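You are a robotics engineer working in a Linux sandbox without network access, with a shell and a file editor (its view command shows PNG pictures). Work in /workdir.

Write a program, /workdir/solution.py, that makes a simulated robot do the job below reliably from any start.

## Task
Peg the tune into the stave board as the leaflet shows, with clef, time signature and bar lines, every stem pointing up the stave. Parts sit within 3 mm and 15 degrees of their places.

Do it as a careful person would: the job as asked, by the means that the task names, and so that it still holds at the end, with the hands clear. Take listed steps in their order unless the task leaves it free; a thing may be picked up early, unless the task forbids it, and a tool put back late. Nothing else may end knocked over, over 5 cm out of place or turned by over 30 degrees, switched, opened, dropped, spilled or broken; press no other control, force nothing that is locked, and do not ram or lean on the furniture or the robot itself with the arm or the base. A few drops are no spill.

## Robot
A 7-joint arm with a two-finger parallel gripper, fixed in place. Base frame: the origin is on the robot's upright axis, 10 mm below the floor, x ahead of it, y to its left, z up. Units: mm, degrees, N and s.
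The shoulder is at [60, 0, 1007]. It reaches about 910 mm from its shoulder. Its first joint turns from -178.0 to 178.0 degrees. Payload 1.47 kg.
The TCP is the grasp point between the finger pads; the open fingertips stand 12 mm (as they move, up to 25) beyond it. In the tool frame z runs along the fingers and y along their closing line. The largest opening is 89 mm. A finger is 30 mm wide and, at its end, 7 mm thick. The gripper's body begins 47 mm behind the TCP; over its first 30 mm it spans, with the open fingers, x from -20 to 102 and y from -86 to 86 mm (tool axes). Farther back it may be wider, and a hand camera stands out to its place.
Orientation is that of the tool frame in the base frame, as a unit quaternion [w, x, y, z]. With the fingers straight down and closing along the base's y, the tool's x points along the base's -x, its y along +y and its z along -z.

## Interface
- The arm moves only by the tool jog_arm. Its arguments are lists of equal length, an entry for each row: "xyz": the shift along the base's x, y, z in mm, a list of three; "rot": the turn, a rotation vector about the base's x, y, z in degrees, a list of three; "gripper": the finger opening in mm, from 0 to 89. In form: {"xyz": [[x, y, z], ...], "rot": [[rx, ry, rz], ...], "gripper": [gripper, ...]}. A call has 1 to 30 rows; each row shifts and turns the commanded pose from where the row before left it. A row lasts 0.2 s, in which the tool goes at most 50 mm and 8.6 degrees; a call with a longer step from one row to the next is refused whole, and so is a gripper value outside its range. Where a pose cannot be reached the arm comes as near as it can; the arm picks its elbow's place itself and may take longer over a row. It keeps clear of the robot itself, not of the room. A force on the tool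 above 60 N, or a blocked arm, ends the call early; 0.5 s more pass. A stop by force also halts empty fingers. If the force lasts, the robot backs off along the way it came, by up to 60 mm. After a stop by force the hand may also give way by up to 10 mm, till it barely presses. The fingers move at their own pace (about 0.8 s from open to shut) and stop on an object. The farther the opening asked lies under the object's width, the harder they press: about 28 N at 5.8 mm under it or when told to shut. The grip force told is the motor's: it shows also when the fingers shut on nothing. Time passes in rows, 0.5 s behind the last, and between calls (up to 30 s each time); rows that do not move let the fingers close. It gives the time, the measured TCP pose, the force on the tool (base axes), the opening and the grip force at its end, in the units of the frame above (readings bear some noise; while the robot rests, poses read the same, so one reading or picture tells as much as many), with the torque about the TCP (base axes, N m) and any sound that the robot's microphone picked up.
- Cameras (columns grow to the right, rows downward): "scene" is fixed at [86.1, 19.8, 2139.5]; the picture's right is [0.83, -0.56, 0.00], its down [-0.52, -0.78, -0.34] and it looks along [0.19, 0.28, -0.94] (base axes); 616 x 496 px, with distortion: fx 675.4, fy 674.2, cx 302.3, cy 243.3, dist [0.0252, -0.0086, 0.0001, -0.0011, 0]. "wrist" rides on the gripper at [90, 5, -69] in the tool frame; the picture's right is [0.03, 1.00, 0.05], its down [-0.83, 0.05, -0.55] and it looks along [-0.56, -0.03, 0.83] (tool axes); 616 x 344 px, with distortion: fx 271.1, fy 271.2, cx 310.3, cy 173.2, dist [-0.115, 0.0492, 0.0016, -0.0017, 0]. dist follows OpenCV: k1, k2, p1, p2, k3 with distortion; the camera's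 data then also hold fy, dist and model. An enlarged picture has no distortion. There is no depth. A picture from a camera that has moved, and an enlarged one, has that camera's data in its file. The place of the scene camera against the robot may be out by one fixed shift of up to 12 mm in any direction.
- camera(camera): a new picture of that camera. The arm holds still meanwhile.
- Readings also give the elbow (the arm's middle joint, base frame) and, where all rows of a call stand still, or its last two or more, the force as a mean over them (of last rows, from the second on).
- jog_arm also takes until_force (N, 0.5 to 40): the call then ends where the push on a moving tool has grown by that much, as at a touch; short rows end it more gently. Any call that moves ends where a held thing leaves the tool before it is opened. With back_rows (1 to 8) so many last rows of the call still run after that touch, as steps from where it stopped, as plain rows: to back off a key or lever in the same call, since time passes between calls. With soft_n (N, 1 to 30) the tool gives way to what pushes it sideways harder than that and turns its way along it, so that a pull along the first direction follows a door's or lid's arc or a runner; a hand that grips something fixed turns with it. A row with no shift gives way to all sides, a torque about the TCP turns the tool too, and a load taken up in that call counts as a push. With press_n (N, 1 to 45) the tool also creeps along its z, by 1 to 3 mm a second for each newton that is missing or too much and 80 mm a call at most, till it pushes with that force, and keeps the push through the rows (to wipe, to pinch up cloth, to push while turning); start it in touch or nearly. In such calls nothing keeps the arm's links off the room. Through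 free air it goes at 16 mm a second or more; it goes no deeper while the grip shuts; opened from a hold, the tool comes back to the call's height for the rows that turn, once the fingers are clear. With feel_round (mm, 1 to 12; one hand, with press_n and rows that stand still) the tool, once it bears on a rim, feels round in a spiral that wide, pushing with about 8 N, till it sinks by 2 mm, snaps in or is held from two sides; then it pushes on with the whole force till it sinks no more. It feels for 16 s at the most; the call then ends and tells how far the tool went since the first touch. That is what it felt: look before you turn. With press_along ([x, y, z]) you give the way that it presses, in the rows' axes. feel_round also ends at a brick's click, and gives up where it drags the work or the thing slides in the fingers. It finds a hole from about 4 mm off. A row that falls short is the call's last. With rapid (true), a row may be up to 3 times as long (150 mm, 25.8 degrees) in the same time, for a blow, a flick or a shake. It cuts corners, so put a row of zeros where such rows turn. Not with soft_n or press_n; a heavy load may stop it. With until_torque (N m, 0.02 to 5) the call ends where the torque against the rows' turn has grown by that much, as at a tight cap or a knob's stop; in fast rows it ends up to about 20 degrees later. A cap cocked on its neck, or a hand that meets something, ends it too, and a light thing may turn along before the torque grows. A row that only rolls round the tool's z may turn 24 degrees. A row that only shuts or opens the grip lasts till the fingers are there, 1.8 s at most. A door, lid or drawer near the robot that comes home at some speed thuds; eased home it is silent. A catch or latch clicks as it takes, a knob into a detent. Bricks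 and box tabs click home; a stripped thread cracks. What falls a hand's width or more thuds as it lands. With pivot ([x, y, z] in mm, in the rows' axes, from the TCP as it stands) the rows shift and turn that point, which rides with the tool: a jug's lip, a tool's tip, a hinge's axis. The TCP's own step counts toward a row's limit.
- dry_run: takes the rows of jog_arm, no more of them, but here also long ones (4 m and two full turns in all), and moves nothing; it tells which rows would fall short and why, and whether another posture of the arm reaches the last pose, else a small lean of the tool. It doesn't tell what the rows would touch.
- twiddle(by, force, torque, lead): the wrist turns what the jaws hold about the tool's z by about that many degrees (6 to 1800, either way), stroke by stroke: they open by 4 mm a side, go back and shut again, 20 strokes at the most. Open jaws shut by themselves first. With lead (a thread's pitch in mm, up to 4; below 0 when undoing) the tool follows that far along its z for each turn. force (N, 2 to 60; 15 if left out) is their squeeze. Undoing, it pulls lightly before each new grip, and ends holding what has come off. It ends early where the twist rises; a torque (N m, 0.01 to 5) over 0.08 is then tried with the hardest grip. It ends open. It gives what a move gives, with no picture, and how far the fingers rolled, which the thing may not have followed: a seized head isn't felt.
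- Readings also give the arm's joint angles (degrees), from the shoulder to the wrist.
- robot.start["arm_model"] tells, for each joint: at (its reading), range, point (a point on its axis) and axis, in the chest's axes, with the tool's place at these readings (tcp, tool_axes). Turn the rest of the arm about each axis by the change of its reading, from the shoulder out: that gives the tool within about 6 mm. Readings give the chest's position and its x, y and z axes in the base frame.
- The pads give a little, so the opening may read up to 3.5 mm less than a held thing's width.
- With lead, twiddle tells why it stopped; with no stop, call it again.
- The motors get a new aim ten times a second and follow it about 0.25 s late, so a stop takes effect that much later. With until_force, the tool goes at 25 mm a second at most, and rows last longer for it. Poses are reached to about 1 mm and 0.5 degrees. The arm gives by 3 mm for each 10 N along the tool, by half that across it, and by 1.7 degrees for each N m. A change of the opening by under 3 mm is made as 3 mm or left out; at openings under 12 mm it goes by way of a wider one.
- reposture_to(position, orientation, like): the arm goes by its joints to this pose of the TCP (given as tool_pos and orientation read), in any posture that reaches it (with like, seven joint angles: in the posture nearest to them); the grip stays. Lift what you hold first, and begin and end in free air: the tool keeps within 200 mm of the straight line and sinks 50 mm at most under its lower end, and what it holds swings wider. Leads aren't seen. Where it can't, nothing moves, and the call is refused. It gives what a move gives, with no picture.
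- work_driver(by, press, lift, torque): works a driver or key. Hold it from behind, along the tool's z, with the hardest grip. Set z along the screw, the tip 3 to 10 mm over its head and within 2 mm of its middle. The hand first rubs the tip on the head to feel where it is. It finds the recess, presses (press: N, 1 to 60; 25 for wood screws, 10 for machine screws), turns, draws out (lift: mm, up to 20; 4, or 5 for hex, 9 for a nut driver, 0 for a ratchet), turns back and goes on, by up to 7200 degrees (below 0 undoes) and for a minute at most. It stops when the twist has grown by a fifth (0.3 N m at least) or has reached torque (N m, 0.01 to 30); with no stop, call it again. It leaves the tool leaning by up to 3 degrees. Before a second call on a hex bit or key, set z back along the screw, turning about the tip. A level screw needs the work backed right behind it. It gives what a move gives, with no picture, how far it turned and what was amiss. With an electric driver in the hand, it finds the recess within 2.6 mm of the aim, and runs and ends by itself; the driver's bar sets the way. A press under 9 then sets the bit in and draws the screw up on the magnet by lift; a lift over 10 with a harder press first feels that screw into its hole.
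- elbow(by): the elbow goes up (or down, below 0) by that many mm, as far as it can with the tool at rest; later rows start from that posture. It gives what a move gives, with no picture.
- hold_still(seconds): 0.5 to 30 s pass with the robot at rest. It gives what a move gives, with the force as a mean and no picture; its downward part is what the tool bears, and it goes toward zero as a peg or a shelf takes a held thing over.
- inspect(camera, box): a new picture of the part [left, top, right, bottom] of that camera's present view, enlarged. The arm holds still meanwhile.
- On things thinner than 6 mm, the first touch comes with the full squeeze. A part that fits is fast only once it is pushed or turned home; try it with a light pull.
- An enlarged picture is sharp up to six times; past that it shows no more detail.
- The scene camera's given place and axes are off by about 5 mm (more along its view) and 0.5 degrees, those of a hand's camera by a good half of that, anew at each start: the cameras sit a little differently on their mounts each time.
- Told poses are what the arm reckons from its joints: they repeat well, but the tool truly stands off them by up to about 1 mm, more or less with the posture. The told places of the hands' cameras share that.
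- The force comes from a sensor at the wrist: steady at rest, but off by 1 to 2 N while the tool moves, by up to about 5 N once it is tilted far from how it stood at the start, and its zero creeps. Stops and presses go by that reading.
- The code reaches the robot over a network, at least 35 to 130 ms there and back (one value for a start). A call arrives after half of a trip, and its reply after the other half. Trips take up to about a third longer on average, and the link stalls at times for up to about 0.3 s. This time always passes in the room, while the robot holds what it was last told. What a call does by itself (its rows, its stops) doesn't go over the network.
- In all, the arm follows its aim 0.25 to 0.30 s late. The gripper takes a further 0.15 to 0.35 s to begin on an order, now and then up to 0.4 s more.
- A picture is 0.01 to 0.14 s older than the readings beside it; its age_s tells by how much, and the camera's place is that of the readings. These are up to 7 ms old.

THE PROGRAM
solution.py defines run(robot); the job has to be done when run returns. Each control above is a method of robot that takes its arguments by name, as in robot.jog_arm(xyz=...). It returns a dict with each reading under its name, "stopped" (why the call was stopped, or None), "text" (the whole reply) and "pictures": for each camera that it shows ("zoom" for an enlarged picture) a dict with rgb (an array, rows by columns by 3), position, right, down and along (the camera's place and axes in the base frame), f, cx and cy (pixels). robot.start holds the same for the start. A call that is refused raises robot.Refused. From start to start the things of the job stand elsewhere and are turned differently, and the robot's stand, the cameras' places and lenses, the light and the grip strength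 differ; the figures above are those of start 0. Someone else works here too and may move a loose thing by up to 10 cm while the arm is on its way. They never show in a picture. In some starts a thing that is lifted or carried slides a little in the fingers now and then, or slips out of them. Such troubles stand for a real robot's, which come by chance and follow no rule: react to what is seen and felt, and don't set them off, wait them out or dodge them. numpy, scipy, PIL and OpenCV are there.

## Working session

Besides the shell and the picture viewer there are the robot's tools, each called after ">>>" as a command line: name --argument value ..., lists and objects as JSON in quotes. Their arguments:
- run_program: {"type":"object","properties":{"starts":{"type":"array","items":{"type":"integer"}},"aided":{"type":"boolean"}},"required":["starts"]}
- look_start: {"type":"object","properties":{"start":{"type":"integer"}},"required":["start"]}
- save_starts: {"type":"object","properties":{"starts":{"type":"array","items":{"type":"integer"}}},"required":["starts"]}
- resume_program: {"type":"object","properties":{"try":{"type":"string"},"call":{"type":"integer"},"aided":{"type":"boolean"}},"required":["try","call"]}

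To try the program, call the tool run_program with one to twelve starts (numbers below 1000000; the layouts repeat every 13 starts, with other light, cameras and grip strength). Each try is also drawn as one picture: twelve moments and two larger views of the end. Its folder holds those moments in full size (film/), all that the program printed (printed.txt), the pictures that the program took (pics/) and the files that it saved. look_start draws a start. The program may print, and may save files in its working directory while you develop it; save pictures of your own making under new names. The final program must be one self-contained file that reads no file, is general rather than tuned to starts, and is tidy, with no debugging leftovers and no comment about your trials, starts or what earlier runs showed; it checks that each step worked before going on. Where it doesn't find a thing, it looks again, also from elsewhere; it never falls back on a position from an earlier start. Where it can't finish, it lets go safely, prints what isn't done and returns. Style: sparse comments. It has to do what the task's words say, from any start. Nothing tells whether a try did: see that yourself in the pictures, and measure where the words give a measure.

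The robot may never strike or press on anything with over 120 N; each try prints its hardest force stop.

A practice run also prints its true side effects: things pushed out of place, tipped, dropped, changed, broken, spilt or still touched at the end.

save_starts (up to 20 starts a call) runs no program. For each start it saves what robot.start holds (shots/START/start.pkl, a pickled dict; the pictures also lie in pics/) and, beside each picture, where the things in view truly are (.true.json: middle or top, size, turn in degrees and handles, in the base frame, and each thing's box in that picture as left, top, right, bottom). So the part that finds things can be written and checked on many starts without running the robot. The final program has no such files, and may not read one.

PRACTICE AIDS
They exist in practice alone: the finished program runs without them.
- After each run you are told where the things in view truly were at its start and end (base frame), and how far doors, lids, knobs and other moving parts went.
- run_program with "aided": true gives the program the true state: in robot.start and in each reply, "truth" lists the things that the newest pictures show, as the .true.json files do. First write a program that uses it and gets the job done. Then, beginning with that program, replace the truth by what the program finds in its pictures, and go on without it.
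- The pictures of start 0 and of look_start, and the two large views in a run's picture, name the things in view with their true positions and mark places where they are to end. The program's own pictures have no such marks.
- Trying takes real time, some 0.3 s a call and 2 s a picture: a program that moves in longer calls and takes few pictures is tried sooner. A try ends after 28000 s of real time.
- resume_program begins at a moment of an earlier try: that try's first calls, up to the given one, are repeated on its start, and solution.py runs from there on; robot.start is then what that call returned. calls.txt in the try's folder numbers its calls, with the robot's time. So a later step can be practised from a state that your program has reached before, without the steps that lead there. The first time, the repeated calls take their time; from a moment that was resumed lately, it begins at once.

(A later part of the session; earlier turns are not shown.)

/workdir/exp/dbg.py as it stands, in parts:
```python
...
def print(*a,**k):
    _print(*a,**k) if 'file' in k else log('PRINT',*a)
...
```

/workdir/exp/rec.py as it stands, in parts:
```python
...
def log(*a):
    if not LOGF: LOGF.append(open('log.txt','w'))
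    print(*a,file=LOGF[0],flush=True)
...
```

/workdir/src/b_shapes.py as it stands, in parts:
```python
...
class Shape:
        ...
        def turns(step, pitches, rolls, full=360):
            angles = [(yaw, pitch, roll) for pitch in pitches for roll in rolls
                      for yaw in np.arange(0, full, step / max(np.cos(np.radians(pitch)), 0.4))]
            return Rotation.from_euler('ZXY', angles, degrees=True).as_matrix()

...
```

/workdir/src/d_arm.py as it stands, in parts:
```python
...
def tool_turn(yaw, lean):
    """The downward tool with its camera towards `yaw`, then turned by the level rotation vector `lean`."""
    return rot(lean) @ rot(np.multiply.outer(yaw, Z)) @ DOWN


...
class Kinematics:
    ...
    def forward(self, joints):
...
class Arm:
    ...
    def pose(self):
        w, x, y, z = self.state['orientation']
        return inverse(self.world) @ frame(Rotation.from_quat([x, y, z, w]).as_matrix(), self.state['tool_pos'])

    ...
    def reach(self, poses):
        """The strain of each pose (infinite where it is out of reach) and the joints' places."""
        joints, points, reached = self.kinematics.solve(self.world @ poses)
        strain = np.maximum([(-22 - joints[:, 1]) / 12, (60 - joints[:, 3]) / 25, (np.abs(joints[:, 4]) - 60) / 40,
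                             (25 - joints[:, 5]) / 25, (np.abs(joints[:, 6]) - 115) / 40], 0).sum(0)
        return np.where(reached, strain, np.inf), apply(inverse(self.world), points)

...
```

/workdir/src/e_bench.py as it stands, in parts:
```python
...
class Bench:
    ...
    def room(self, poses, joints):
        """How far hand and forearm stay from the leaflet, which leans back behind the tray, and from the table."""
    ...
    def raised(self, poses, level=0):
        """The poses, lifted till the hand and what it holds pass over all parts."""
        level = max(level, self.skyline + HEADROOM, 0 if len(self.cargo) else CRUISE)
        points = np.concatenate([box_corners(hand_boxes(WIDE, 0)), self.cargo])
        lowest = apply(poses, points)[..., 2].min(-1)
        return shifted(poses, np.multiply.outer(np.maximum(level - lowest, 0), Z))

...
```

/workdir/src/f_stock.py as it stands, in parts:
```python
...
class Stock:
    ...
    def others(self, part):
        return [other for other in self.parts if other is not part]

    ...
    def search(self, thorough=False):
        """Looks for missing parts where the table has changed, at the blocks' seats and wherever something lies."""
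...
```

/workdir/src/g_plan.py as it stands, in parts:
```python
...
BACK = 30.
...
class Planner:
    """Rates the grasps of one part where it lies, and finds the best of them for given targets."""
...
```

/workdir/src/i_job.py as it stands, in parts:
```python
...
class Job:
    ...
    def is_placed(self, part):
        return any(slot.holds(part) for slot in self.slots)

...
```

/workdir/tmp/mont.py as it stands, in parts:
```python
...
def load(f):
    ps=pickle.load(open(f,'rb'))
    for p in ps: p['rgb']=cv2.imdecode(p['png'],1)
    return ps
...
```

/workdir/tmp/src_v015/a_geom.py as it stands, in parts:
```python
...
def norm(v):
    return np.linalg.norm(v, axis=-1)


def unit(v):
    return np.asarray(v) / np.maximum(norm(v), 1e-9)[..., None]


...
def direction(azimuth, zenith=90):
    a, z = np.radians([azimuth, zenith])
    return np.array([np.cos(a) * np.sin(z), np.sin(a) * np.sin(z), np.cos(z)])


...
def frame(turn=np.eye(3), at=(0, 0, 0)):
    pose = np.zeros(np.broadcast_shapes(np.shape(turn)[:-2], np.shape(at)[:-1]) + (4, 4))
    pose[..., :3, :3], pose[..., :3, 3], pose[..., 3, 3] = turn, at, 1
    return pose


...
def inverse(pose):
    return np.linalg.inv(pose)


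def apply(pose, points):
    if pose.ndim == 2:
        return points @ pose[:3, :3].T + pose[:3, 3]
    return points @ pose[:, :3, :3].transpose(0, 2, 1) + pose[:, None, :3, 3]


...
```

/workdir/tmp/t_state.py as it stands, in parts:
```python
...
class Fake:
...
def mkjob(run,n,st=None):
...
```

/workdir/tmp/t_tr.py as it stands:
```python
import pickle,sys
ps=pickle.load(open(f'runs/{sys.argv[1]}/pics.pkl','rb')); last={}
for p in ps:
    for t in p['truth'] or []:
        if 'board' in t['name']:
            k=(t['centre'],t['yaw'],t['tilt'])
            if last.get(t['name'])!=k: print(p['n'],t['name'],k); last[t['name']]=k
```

```bash
cd /workdir && cat tmp/t_state.py; cat tmp/t_mc.py; grep -n "ha(" runs/017_start56/log.txt | cut -c1-170 | head; head -3 runs/017_start56/log.txt | cut -c1-200;  python3 tmp/t_state.py 017_start56 728 | cut -c1-250
```

```text
exec(open('/workdir/tmp/dev.py').read())
exec(open('/workdir/exp/rec.py').read())
class Fake:
    def __init__(s): s.start=pickle.load(open('shots/0/start.pkl','rb'))
def mkjob(run,n,st=None):
    E=pickle.load(open(f'runs/{run}/extra.pkl','rb')); S=[s for s in E['states'] if s[0]<=n][-1]
    f=Fake(); st=int(run.split('start')[1])
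    for c in (st,st%13,st%13+13):
        if os.path.exists(f'shots/{c}/start.pkl'): f.start=pickle.load(open(f'shots/{c}/start.pkl','rb')); break
    j=Job(f); b=j.bench; _,b.arm.world,b.arm.mount,b.scale,parts,slots=S
    j.slots=[Slot(i,k,p) for i,(k,p) in enumerate(slots)]; j.stock=Stock(b,[k for k,p in slots])
    for k,pose,mv in parts: p=Part(j.stock.shapes[k],pose); p.moves=mv; j.stock.parts.append(p)
    j.grips={k:Grips(s) for k,s in j.stock.shapes.items()}
    return j
if __name__=='__main__' and len(sys.argv)>2:
    j=mkjob(sys.argv[1],int(sys.argv[2])); out=[]
    for i in range(int(sys.argv[3]) if len(sys.argv)>3 else 45):
        p,t=j.choose()
        if not p: break
        out.append('%s%d %s %.1f'%(p.shape.kind[0],p.moves,'B' if t.into_board else 'S' if t.seated else 'L',t.merit)); p.pose=t.target; p.moves+=1
    print(sys.argv[1],len(j.open_slots),len(out),' | '.join(out))
exec(open('/workdir/tmp/t_state.py').read().split("if __name__")[0])
from scipy.spatial import ConvexHull
rng=np.random.default_rng(int(sys.argv[2]))
run=sys.argv[1]; j=mkjob(run,9999); F=j.bench.furniture; allp=list(j.stock.parts)
def com(sh):
    v=[ConvexHull(s.vertices).volume for s in sh.solids]; return np.average([s.vertices.mean(0) for s in sh.solids],0,v)
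def heights(P):
    ins=((F.corners[:,0,:2]<P[:,None,:2])&(P[:,None,:2]<F.corners[:,1,:2])).all(2); return np.where(ins,F.corners[:,1,2],-99).max(1)
def settle(sh,R,xy):
    c=com(sh); P=np.concatenate([sh.points[::2],sh.vertices])-c
    def h(R): Q=P@R.T+(*xy,0); return (heights(Q)-Q[:,2]).max()
    z=h(R)
    for st in [4]*200+[1.5]*200+[.5]*150:
        R2=rot(direction(rng.uniform(0,360))*st*rng.uniform(.3,1))@R; z2=h(R2)
        if z-2<z2<z: R,z=R2,z2
    return frame(R,np.array([*xy,z])-R@c)
kinds=sys.argv[4].split(',')
for it in range(int(sys.argv[3])):
    kind=kinds[it%len(kinds)]; cand=[p for p in allp if p.shape.kind==kind]; old=cand[rng.integers(len(cand))]; sh=old.shape
    keep=[Part(p.shape,p.pose) for p in allp if p is not old]
    if kind=='clef': [p for p in keep if p.shape.kind=='time'][0].pose=frame(at=HOLDERS[0]*sh.scale)
    for _ in range(20):
        xy=(rng.uniform(-420,420),rng.uniform(-255,40)) if len(sys.argv)<6 else (rng.uniform(-400,400),rng.uniform(-110,40)); p=Part(sh,settle(sh,Rotation.random(random_state=rng.integers(1e9)).as_matrix(),xy))
        if p.gap_to(keep)>0: break
    j.stock.parts=keep+[p]; out=[]; d='%s(%.0f,%.0f,%.0f) t%.0f u%.0f ydir%.0f'%(kind,*p.middle,angle_between(p.pose[:3,2],Z),heading(p.pose[2,:3]),heading(p.pose[:3,1])); p0=p.pose
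    for i in range(14):
        q,t=j.choose()
        if not q: break
        out.append('%s%.1f'%('B' if t.into_board else 'S' if t.seated else 'L',t.merit)); q.pose=t.target; q.moves+=1
        if not t.seated: q.pose=settle(sh,t.target[:3,:3],apply(t.target,com(sh))[:2])
    print('FAIL' if j.open_slots else 'ok',d,*out,flush=True)
    if j.open_slots: pickle.dump((run,kind,p0,old.pose),open('tmp/mcfail.pkl','ab'))
12: exam #125 [-410   48  -12] ha+0.09 -> ha(-410,48,-18) t99 y179 u-177 ok 2s
13: exam #131 [410 -16 -12] ha+0.19 -> ha(406,-14,-11) t16 y-118 u-143 ok 2s
111:CHOOSE #520 t1094 open9 ha(406,-13,-11) t16 y-118 u-143 mv0 SEAT m9.9 w14.6 phi110 11>-4 sh0.0 x11,-14 1s
fine [526.39 454.58 740.72] -51.6 1.0 [-0.35 -0.91 -1.47] 49.6
tune q3 q3 q3 q4 h5 h4 q3 q5 q4 q4 w3
 exam #61 [-365  -20   -4] --1.00 -> None 4s
017_start56 2 0 
```

```bash
cd /workdir && cat > tmp/t_far.py <<'EOF'
exec(open('/workdir/tmp/t_state.py').read().split("if __name")[0])
j=mkjob('017_start56',728); b=j.bench
p=[p for p in j.stock.parts if not j.is_placed(p)][0]; print(p.shape.kind,p.middle,apply(b.arm.world,p.middle),norm(apply(b.arm.world,p.middle)[:2]-(60,0)))
print(p.pose)
for lean in (0,10,20,30,40):
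  for az in (90,135,180):
    T=frame(tool_turn(np.arange(0,360,30.),np.tile(lean*np.cross(direction(az),Z),(12,1))),p.middle); T=T@frame(at=-22*Z)
    R=b.raised(T@frame(at=-BACK*Z))
    s,jt=b.arm.reach(T); s2,j2=b.arm.reach(R)
    print(lean,az,T[0,:3,2],'\n  strain',np.maximum(s,s2),'\n  room',np.minimum(b.room(T,jt),b.room(R,j2)).round())
EOF
python3 tmp/t_far.py
```

```text
half [-409.88   47.17  -18.1 ] [309.45 805.32 722.61] 843.0735024678961
[[   0.16   -0.02   -0.99 -402.04]
 [   0.04   -1.      0.02   46.99]
 [  -0.99   -0.05   -0.16  -16.82]
 [   0.      0.      0.      1.  ]]
0 90 [ 0.  0. -1.] 
  strain [inf inf inf inf inf inf inf inf inf inf inf inf] 
  room [-221. -221. -221. -221. -221. -221. -221. -221. -221. -221. -210. -221.]
0 135 [ 0.  0. -1.] 
  strain [inf inf inf inf inf inf inf inf inf inf inf inf] 
  room [-221. -221. -221. -221. -221. -221. -221. -221. -221. -221. -210. -221.]
0 180 [ 0.  0. -1.] 
  strain [inf inf inf inf inf inf inf inf inf inf inf inf] 
  room [-221. -221. -221. -221. -221. -221. -221. -221. -221. -221. -210. -221.]
10 90 [ 0.    0.17 -0.98] 
  strain [inf inf inf inf inf inf inf inf inf inf inf inf] 
  room [-42. -42. -42. -42. -42. -42. -42. -42. -42. -42. -42. -42.]
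10 135 [-0.12  0.12 -0.98] 
  strain [inf inf inf inf inf inf inf inf inf inf inf inf] 
  room [-39. -39. -39. -39. -39. -39. -39. -39. -39. -39. -38. -39.]
10 180 [-0.17  0.   -0.98] 
  strain [inf inf inf inf inf inf inf inf inf inf inf inf] 
  room [-57. -57. -57. -57. -57. -57. -56. -56. -56. -56. -54. -57.]
20 90 [ 0.    0.34 -0.94] 
  strain [inf inf inf inf inf inf inf inf inf inf inf inf] 
  room [-34. -34. -34. -34. -34. -34. -34. -34. -34. -34. -34. -34.]
20 135 [-0.24  0.24 -0.94] 
  strain [inf inf inf inf inf inf inf inf inf inf inf inf] 
  room [65. 45. 24. 21. 33. 63. 65. 61. 71. 75. 62. 63.]
20 180 [-0.34  0.   -0.94] 
  strain [inf inf inf inf inf inf inf inf inf inf inf inf] 
  room [-51. -51. -51. -51. -51. -51. -51. -51. -51. -51. -54. -51.]
30 90 [ 0.    0.5  -0.87] 
  strain [inf inf inf inf inf inf inf inf inf inf inf inf] 
  room [98. 89. 69. 64. 67. 84. 98. 94. 97. 99. 97. 94.]
30 135 [-0.35  0.35 -0.87] 
  strain [inf inf inf inf inf inf inf inf inf inf inf inf] 
  room [58. 47. 34. 34. 51. 58. 58. 58. 58. 58. 59. 58.]
30 180 [-0.5   0.   -0.87] 
  strain [inf inf inf inf inf inf inf inf inf inf inf inf] 
  room [-59. -59. -59. -59. -59. -59. -59. -59. -59. -59. -59. -59.]
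40 90 [ 0.    0.64 -0.77] 
  strain [inf inf inf inf inf inf inf inf inf inf inf inf] 
  room [46. 46. 46. 46. 46. 46. 46. 46. 46. 46. 46. 48.]
40 135 [-0.45  0.45 -0.77] 
  strain [0.75 0.75 0.75 0.75 0.75 0.75 0.75 0.75 1.25 2.    inf 1.25] 
  room [66. 48. 42. 46. 66. 66. 66. 66. 66. 66. 60. 66.]
40 180 [-0.64  0.   -0.77] 
  strain [inf inf inf inf inf inf inf inf inf inf inf inf] 
  room [-69. -69. -69. -69. -69. -69. -69. -69. -69. -68. -69. -69.]
```

View /workdir/runs/017_start56/film.png

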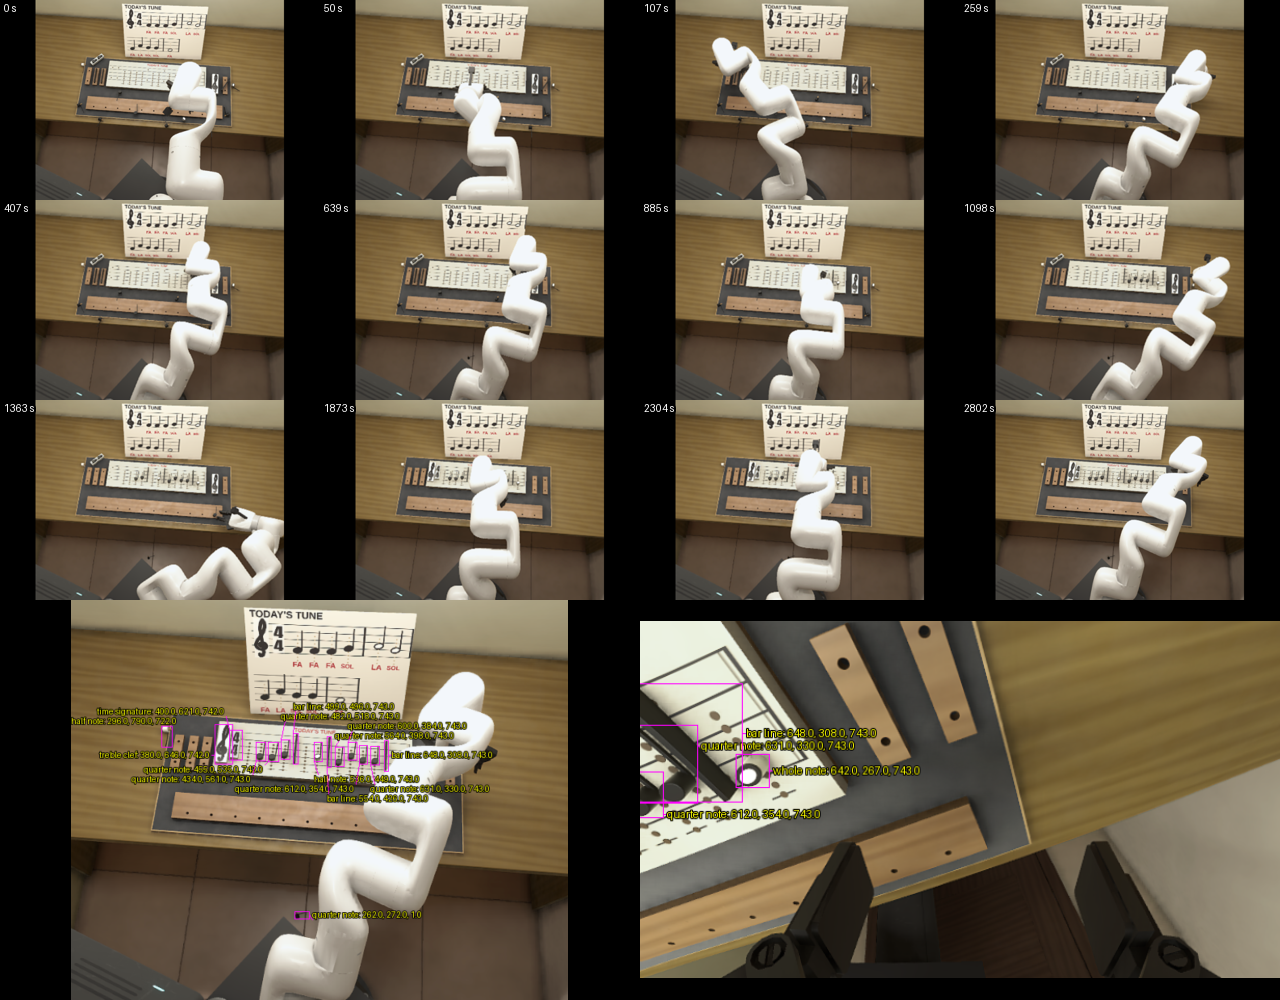

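```bash
cd /workdir && cat > tmp/t_far.py <<'EOF'
exec(open('/workdir/tmp/t_state.py').read().split("if __name")[0])
j=mkjob('017_start56',728); b=j.bench; K=b.arm.kinematics
print(Fake().start['arm_model']['range'])
for q4 in (0,10,15,20,25,30,35,40,50,60):
    P=K.forward(np.array([[0,30,0,q4,0,60,0.]]))[1][0]; print(q4,'%.0f'%norm(P[5]-P[1]),end=' | ')
print()
p=[p for p in j.stock.parts if not j.is_placed(p)][0]
G=j.grips['half']
for lo in (40,30,20):
    K.low[3]=lo
    for daring in (0,8):
        pl=Planner(b,p,G,j.stock.others(p),daring)
        ok=np.flatnonzero(np.isfinite(pl.merits.max(1)))
        print(lo,daring,len(pl.index),len(ok))
        for k in ok[np.argsort(-pl.merits.max(1)[ok])][:5]:
            R=p.pose[:3,:3]@G.turns[pl.index[k]]; print('   w%.1f'%G.widths[pl.index[k]],R[:,2],R[:,1],'%.1f'%pl.merits[k].max())
rad=unit((p.middle-apply(inverse(b.arm.world),K.points[0]))*(1,1,0)); print(rad)
R=p.pose[:3,:3]@G.turns[pl.index]
for k in np.argsort(-R[:,:,2]@rad)[:12]: print('w%.1f'%G.widths[pl.index[k]],R[k,:,2],R[k,:,1],'%.2f'%(R[k,:,2]@rad))
EOF
python3 tmp/t_far.py
```

```text
[[-175.0, 175.0], [-116.0, 118.0], [-175.0, 175.0], [-3.0, 181.0], [-175.0, 175.0], [-95.0, 178.0], [-175.0, 175.0]]
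0 636 | 10 645 | 15 647 | 20 649 | 25 649 | 30 648 | 35 645 | 40 642 | 50 631 | 60 615 | 
40 0 216 0
40 8 224 0
30 0 216 2
   w25.9 [ 0.11  0.84 -0.53] [ 0.99 -0.02  0.16] 0.2
   w25.9 [ 0.09  0.89 -0.45] [ 0.99 -0.02  0.16] -0.5
30 8 224 2
   w25.9 [ 0.11  0.84 -0.53] [ 0.99 -0.02  0.16] 0.2
   w25.9 [ 0.09  0.89 -0.45] [ 0.99 -0.02  0.16] -0.5
20 0 216 2
   w25.9 [ 0.11  0.84 -0.53] [ 0.99 -0.02  0.16] 0.2
   w25.9 [ 0.09  0.89 -0.45] [ 0.99 -0.02  0.16] -0.5
20 8 224 2
   w25.9 [ 0.11  0.84 -0.53] [ 0.99 -0.02  0.16] 0.2
   w25.9 [ 0.09  0.89 -0.45] [ 0.99 -0.02  0.16] -0.5
[-0.57  0.82 -0.  ]
w25.9 [ 0.09  0.89 -0.45] [ 0.99 -0.02  0.16] 0.68
w25.9 [ 0.11  0.84 -0.53] [ 0.99 -0.02  0.16] 0.63
w25.9 [ 0.12  0.79 -0.6 ] [ 0.99 -0.02  0.16] 0.59
w15.8 [-0.83  0.11 -0.55] [-0.01  0.98  0.22] 0.56
w15.8 [-0.77  0.13 -0.62] [-0.01  0.98  0.22] 0.54
w25.9 [ 0.13  0.74 -0.66] [ 0.99 -0.02  0.16] 0.54
w15.2 [-0.87  0.04 -0.49] [0.02 1.   0.05] 0.52
w15.8 [-0.71  0.14 -0.68] [-0.01  0.98  0.22] 0.52
w14.8 [-0.91 -0.01 -0.41] [ 0.04  0.99 -0.13] 0.51
w15.2 [-0.83  0.04 -0.56] [0.02 1.   0.05] 0.50
w5.6 [-0.83  0.04 -0.56] [0.02 1.   0.05] 0.50
w15.8 [-0.65  0.16 -0.74] [-0.01  0.98  0.22] 0.50
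```

```bash
cd /workdir && cat > tmp/t_flip.py <<'EOF'
import pickle,sys,glob,json,re,numpy as np
for r in sorted(sum([glob.glob(f'runs/{a}*') for a in sys.argv[1:]],[])):
    try: C=pickle.load(open(r+'/calls.pkl','rb'))
    except Exception: continue
    Q=np.array([json.loads(re.search(r'joint angles: (.*)',c[3]).group(1)) for c in C])
    f=np.abs(Q[:,2])>100; t=np.flatnonzero(f[1:]&~f[:-1])
    L=open(r+'/log.txt').read()
    print(r[5:],'flipped %.0f%%'%(100*f.mean()),'n',len(t),'j3>60: %.0f%%'%(100*(np.abs(Q[:,2])>60).mean()),'press4',L.count('press 4 '),'press9',L.count('press 9'),'feel',L.count('press 8'),'elbo',L.count(' elbo '),'repo',L.count(' repo '))
EOF
python3 tmp/t_flip.py 014 015 017; grep -h -B3 -A3 "press 9" runs/01[457]*/log.txt | cut -c1-150 | head -70
```

```text
014_start0 flipped 0% n 1 j3>60: 1% press4 7 press9 4 feel 3 elbo 0 repo 1
014_start1 flipped 6% n 5 j3>60: 9% press4 9 press9 4 feel 2 elbo 0 repo 1
014_start10 flipped 0% n 1 j3>60: 2% press4 7 press9 6 feel 6 elbo 0 repo 0
014_start12 flipped 3% n 1 j3>60: 4% press4 8 press9 4 feel 3 elbo 0 repo 1
014_start3 flipped 2% n 2 j3>60: 4% press4 11 press9 11 feel 9 elbo 1 repo 1
014_start6 flipped 8% n 4 j3>60: 11% press4 8 press9 4 feel 1 elbo 6 repo 0
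014_start9 flipped 2% n 1 j3>60: 4% press4 9 press9 5 feel 4 elbo 2 repo 1
015_start10 flipped 0% n 1 j3>60: 2% press4 8 press9 7 feel 5 elbo 0 repo 0
015_start17 flipped 51% n 3 j3>60: 52% press4 4 press9 2 feel 2 elbo 1 repo 1
015_start2 flipped 0% n 0 j3>60: 2% press4 4 press9 1 feel 1 elbo 0 repo 0
015_start45 flipped 5% n 2 j3>60: 8% press4 4 press9 2 feel 0 elbo 0 repo 10
015_start7 flipped 0% n 0 j3>60: 1% press4 5 press9 2 feel 2 elbo 0 repo 0
015_start8 flipped 3% n 1 j3>60: 4% press4 3 press9 1 feel 0 elbo 1 repo 2
017_start52 flipped 0% n 0 j3>60: 1% press4 7 press9 4 feel 3 elbo 0 repo 0
017_start53 flipped 0% n 1 j3>60: 3% press4 7 press9 3 feel 2 elbo 0 repo 0
017_start55 flipped 17% n 6 j3>60: 21% press4 1 press9 1 feel 1 elbo 7 repo 2
017_start56 flipped 1% n 1 j3>60: 2% press4 5 press9 1 feel 1 elbo 1 repo 1
017_start58 flipped 13% n 3 j3>60: 15% press4 3 press9 1 feel 0 elbo 2 repo 0
017_start59 flipped 5% n 4 j3>60: 7% press4 2 press9 2 feel 2 elbo 1 repo 1
  seeH #189 0.75 [-0.2 -0.2 -0. ] [0 0 0] gap 4.8  ok
   #191 jog_ 362.4 {'until_force': 5} [184.14   7.11  36.39] F [ 0.1 -1.   0.4] gap 4.8 26.3 [32, 52, 11, 68, -13, 60, -3]  stopped in row 7: touch
  press 4  -0.1
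  press 9  0.1
   #194 jog_ 372.1 {'press_n': 8, 'press_along': [0, 0, -1], 'feel_round': 2.5} [182.32   6.3   27.19] F [ 1.  -1.5  1.1] gap 4.8 26.4 [32, 53, 11, 69
  press 8 {'feel_round': 2.5} 9.2
  low h0.2 F [ 1.  -1.5  1.1]
--
  seeH #371 0.82 [0.3 0.4 0.5] [ 0  1 -1] gap 14.4  ok
   #373 jog_ 746.0 {'until_force': 5} [ -6.68 -17.51  32.89] F [ 0.4 -0.4  2.1] gap 14.4 28.3 [90, 65, -30, 68, -33, 71, 120]  stopped in row 5: touch
  press 4  -0.1
  press 9  0.1
   #376 jog_ 751.9 {'press_n': 8, 'press_along': [0, 0, -1], 'feel_round': 2.5} [ -6.81 -18.57  25.19] F [-0.   0.5  3.1] gap 14.4 28.1 [91, 65, -30, 
  press 8 {'feel_round': 2.5} 7.7
  low h2.1 F [-0.   0.5  3.1]
--
  seeH #447 0.84 [ 0.4 -0.2  0.4] [1 0 1] gap 14.4  ok
   #449 jog_ 894.8 {'until_force': 5} [-33.71  -7.32  37.79] F [-0.2 -0.1  1.9] gap 14.4 27.4 [69, 64, 10, 58, -61, 87, 127]  stopped in row 6: touch
  press 4  -0.3
  press 9  0.1
   #452 jog_ 901.4 {'press_n': 8, 'press_along': [0, 0, -1], 'feel_round': 2.5} [-33.43  -7.48  29.39] F [-0.4 -0.5  2.3] gap 14.4 28.0 [69, 64, 10, 5
  press 8 {'feel_round': 2.5} 8.6
  low h0.5 F [-0.4 -0.5  2.3]
--
  seeH #532 0.84 [-0.1 -0.3  0. ] [ 0 -1  0] gap 14.4  ok
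   #536 jog_ 1053.3 {'until_force': 5} [-113.77  -26.99   35.59] F [-0.  -0.7  0.2] gap 14.4 27.9 [50, 49, 21, 76, -18, 58, 96]  stopped in row 7: tou
  press 4  0.0
  press 9  8.6
  low h-0.4 F [ 0.6 -2.7  5.5]
  see  #542 0.88 [-0.2  0.   0. ] [0 0 0] gap 21.2  ok
CHOOSE #542 t1061 open4 qu(-426,-185,-19) t91 y139 u-180 mv0 LAY m9.3 w14.2 phi-80 -9>9 sh0.0 x-303,-186 5s
--
  seeH #231 0.84 [-0.   0.4  0.2] [1 0 1] gap 14.4  ok
   #233 jog_ 464.7 {'until_force': 5} [141.94 -14.67  36.8 ] F [-0.9 -0.9  0.4] gap 14.4 15.9 [71, 40, -26, 108, -48, 55, 134]  stopped in row 6: touc
  press 4  0.0
  press 9  8.1
  low h0.4 F [-0.5 -1.7  3.6]
  see  #239 0.84 [-0.3 -0.   0.3] [ 0 -1  0] gap 21.7  ok
CHOOSE #239 t472 open13 qu(211,-252,-19) t91 y64 u-180 mv0 LAY m9.6 w14.0 phi-80 -9>9 sh0.0 x321,-180 1s
--
  seeH #365 0.89 [0.1 0.1 0.3] [0 0 0] gap 14.4  ok
   #367 jog_ 692.2 {'until_force': 5} [ -0.22 -13.91  38.7 ] F [-0.8 -1.   1.2] gap 14.4 15.8 [86, 46, -27, 97, -33, 67, 132]  stopped in row 5: touch
  press 4  0.0
  press 9  0.1
   #370 jog_ 698.3 {'press_n': 8, 'press_along': [0, 0, -1], 'feel_round': 2.5} [  0.09 -14.31  29.9 ] F [-0.6 -1.4  1. ] gap 14.4 16.1 [86, 47, -27, 
  press 8 {'feel_round': 2.5} 8.7
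  low h0.9 F [-0.6 -1.4  1. ]
--
  seeH #383 0.87 [ 0.2  0.5 -0.1] [-1  0  0] gap 14.1  ok
   #385 jog_ 722.6 {'until_force': 5} [-27.73  -7.73  36.7 ] F [-0.6 -0.5  1.2] gap 14.1 17.5 [66, 29, -19, 112, 14, 42, 67]  stopped in row 4: touch
  press 4  0.0
  press 9  8.5
  low h1.2 F [-0.8 -0.3  1.4]
  see  #391 0.85 [ 0.4 -0.2  0.8] [0 0 1] gap 21.3  ok
CHOOSE #391 t730 open7 ba(-308,-19,0) t0 y0 u151 mv0 SEAT m9.7 w4.7 phi0 -4>-4 sh0.0 x-45,4 0s
--
  seeH #534 0.84 [ 0.4 -0.1  0.5] [1 1 0] gap 14.4  ok
   #536 jog_ 996.5 {'until_force': 5} [-175.42  -23.56   38.6 ] F [-0.9 -0.8  0.7] gap 14.4 15.9 [102, 66, -38, 67, -10, 87, 126]  stopped in row 6: t
  press 4  0.0
  press 9  0.1
   #539 jog_ 1003.1 {'press_n': 8, 'press_along': [0, 0, -1], 'feel_round': 2.5} [-175.08  -23.47   29.9 ] F [-1.3 -1.1  0.5] gap 14.4 16.1 [102, 66, 
  press 8 {'feel_round': 2.5} 8.6
  low h-0.1 F [-1.3 -1.1  0.5]
--
  seeH #223 0.72 [ 0.3 -0.3  0.1] [ 2  0 -1] gap 5.0  ok
   #225 jog_ 433.4 {'until_force': 5} [177.66  -2.4   41.09] F [ 0.1 -0.2  1. ] gap 5.0 19.3 [52, 33, -13, 110, 15, 24, -19]  stopped in row 7: touch
  press 4  0.0
  press 9  0.1
   #228 jog_ 443.8 {'press_n': 8, 'press_along': [0, 0, -1], 'feel_round': 2.5} [176.45  -4.95  32.69] F [-0.3  0.4  1.8] gap 5.0 19.1 [50, 32, -10, 1
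  press 8 {'feel_round': 2.5} 8.3
```

```bash
cd /workdir && cat > tmp/t_feel.py <<'EOF'
import pickle,sys,glob,json,re,numpy as np
np.set_printoptions(suppress=True,precision=1,linewidth=200)
g=lambda c,k:np.array(json.loads(re.search(k+r': (.*)',c[3]).group(1)))
out=[]
for r in sorted(sum([glob.glob(f'runs/{a}*') for a in sys.argv[1:]],[])):
    try: C=pickle.load(open(r+'/calls.pkl','rb'))
    except Exception: continue
    for i,c in enumerate(C):
        if 'feel_round' in c[2]:
            out.append((float(g(c,'time_s')-g(C[i-1],'time_s')),r[5:],c[0],g(c,'tool_pos')-g(C[i-1],'tool_pos'),'F',g(c,'contact_force'),'next',g(C[i+1],'tool_pos')-g(c,'tool_pos'),np.sum(C[i+1][2]['xyz'],0)))
out.sort(key=lambda o:o[0]); print(len(out))
for o in out[:-16:6]+out[-16:]: print('%.0f'%o[0],*o[1:])
EOF
python3 tmp/t_feel.py 014 015 016 017
```

```text
51
2 015_start2 391 [-0.7 -1.1 -8.7] F [-1.1 -0.3  0.6] next [0. 0. 0.] [0 0 0]
3 017_start53 200 [-1.2 -0.6 -8.7] F [-0.7  0.1  1.1] next [0.1 0.  0. ] [0 0 0]
3 015_start10 234 [ 0.4 -0.2 -8. ] F [-0.2  0.7  0.9] next [ 0.  -0.1 -0.1] [0 0 0]
4 015_start17 370 [-1.3 -0.5 -9.3] F [ 0.2 -0.4  1.9] next [ 0.6  0.5 -0.2] [0 0 0]
4 014_start6 238 [-1.7  0.3 -7.5] F [1.1 0.1 0.5] next [0. 0. 0.] [0 0 0]
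5 016_start9 1015 [ 1.1 -2.8 -9.2] F [-1.1 -2.5  0.1] next [0. 0. 0.] [0 0 0]
5 014_start9 349 [-1.4 -0.7 -9.3] F [ 0.3 -1.8  0.7] next [0. 0. 0.] [0 0 0]
5 017_start52 479 [-0.6 -2.9 -8.9] F [0.1 0.4 0.4] next [0.2 0.1 0. ] [0 0 0]
6 014_start3 405 [-1.9 -0.4 -8.6] F [-0.2 -0.8  0.2] next [0. 0. 0.] [0 0 0]
6 016_start1 774 [ 0.  -2.8 -9.5] F [0.  1.1 2. ] next [0. 0. 0.] [0 0 0]
6 014_start12 446 [-0.4 -2.6 -9.5] F [-0.1 -1.5  3. ] next [0.  0.  0.1] [0 0 0]
6 014_start0 194 [-2.4  0.1 -9.2] F [-0.2 -1.8  1.1] next [ 0.  -0.1  0. ] [0 0 0]
6 014_start3 607 [-2.7 -3.  -9.1] F [0.1 0.1 0.6] next [0.1 0.  0. ] [0 0 0]
7 014_start10 228 [-3.1 -2.  -8.3] F [0.1 0.5 1.8] next [0. 0. 0.] [0 0 0]
7 014_start9 307 [ 0.5 -2.7 -6. ] F [ 0.4 -0.3  0.2] next [0. 0. 0.] [0 0 0]
7 014_start10 299 [-1.  -2.8 -7.1] F [-0.2  1.4  1. ] next [0.1 0.1 0.1] [0 0 0]
10 014_start3 478 [-1.9 -0.8 -9.4] F [0.9 0.  1.5] next [0. 0. 0.] [0 0 0]
12 014_start10 473 [-0.1  2.8 -4.6] F [ 0.1 -0.5  1.2] next [-0.3  0.2 -0.7] [0 0 0]
12 015_start10 582 [ 0.2 -2.1 -7. ] F [0.2 0.7 0.8] next [0. 0. 0.] [0 0 0]
16 014_start9 342 [-2.3  8.1 -0.1] F [-4.3 -4.5  9.3] next [ 3.1 -8.7 10.8] [ 2.4 -9.1 14.9]
17 017_start55 218 [ -1.8   0.7 -11. ] F [ 4.6 -5.5  7.2] next [-2.9  4.7  0. ] [0.  0.  2.3]
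18 015_start17 630 [-2.9 -1.6 -8.7] F [0.8 1.4 2.2] next [-0.3 -0.3  0. ] [0.  0.  0.5]
```

```bash
cd /workdir && for r in 014_start3 014_start10 014_start9 015_start17 017_start52 015_start10; do echo "== $r"; grep "^ board" runs/$r/log.txt | tr '\n' ' '; echo; python3 tmp/t_tr.py $r | cut -c1-80 | head -14; done
```

```text
== 014_start3
 board #189 [0.26 0.3 ] 0.00  board #564 [-0.73  0.49] 0.06  board #616 [-0.01 -0.31] 0.03  board #665 [ 0.03 -0.  ] -0.03  board #741 [ 0.39 -0.2 ] 0.10  board #770 [-0.29  0.26] -0.05  board #801 [-0.02  0.01] -0.03 
== 014_start10
 board #207 [-0.01  0.14] 0.01  board #353 [ 0.07 -0.12] -0.09  board #394 [ 0.03 -0.07] -0.05  board #532 [-0.12  0.28] 0.01  board #554 [0.17 0.02] 0.00  board #659 [ 0.04 -0.64] 0.14  board #688 [ 0.15 -0.03] 0.03  board #739 [-0.24 -0.06] -0.00  board #784 [ 0.19 -0.04] -0.03  board #813 [-0.07 -0.01] 0.03 
1 stave tune work board ([355.0, 462.0, 732.0], -42.0, 0)
== 014_start9
 board #514 [-0.03  0.47] -0.03  board #691 [0.04 0.19] 0.01 
== 015_start17
 board #390 [-0.18  0.15] -0.01  board #591 [0.16 0.08] 0.02  board #640 [-1.31 -2.19] 0.33  board #657 [0.11 0.1 ] 0.02  board #714 [ 0.04 -0.1 ] 0.05  board #790 [-0.02 -0.07] 0.03 
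== 017_start52
 board #276 [-0.07 -0.71] -0.20  board #488 [ 0.17 -0.94] 0.28  board #649 [-0.04 -0.18] 0.02  board #685 [ 0.   -0.06] -0.00 
== 015_start10
 board #342 [0.1  0.23] -0.00  board #721 [-0.14  0.21] 0.02  board #821 [-0.15  0.14] 0.07 
1 stave tune work board ([355.0, 462.0, 732.0], -42.0, 0)
```

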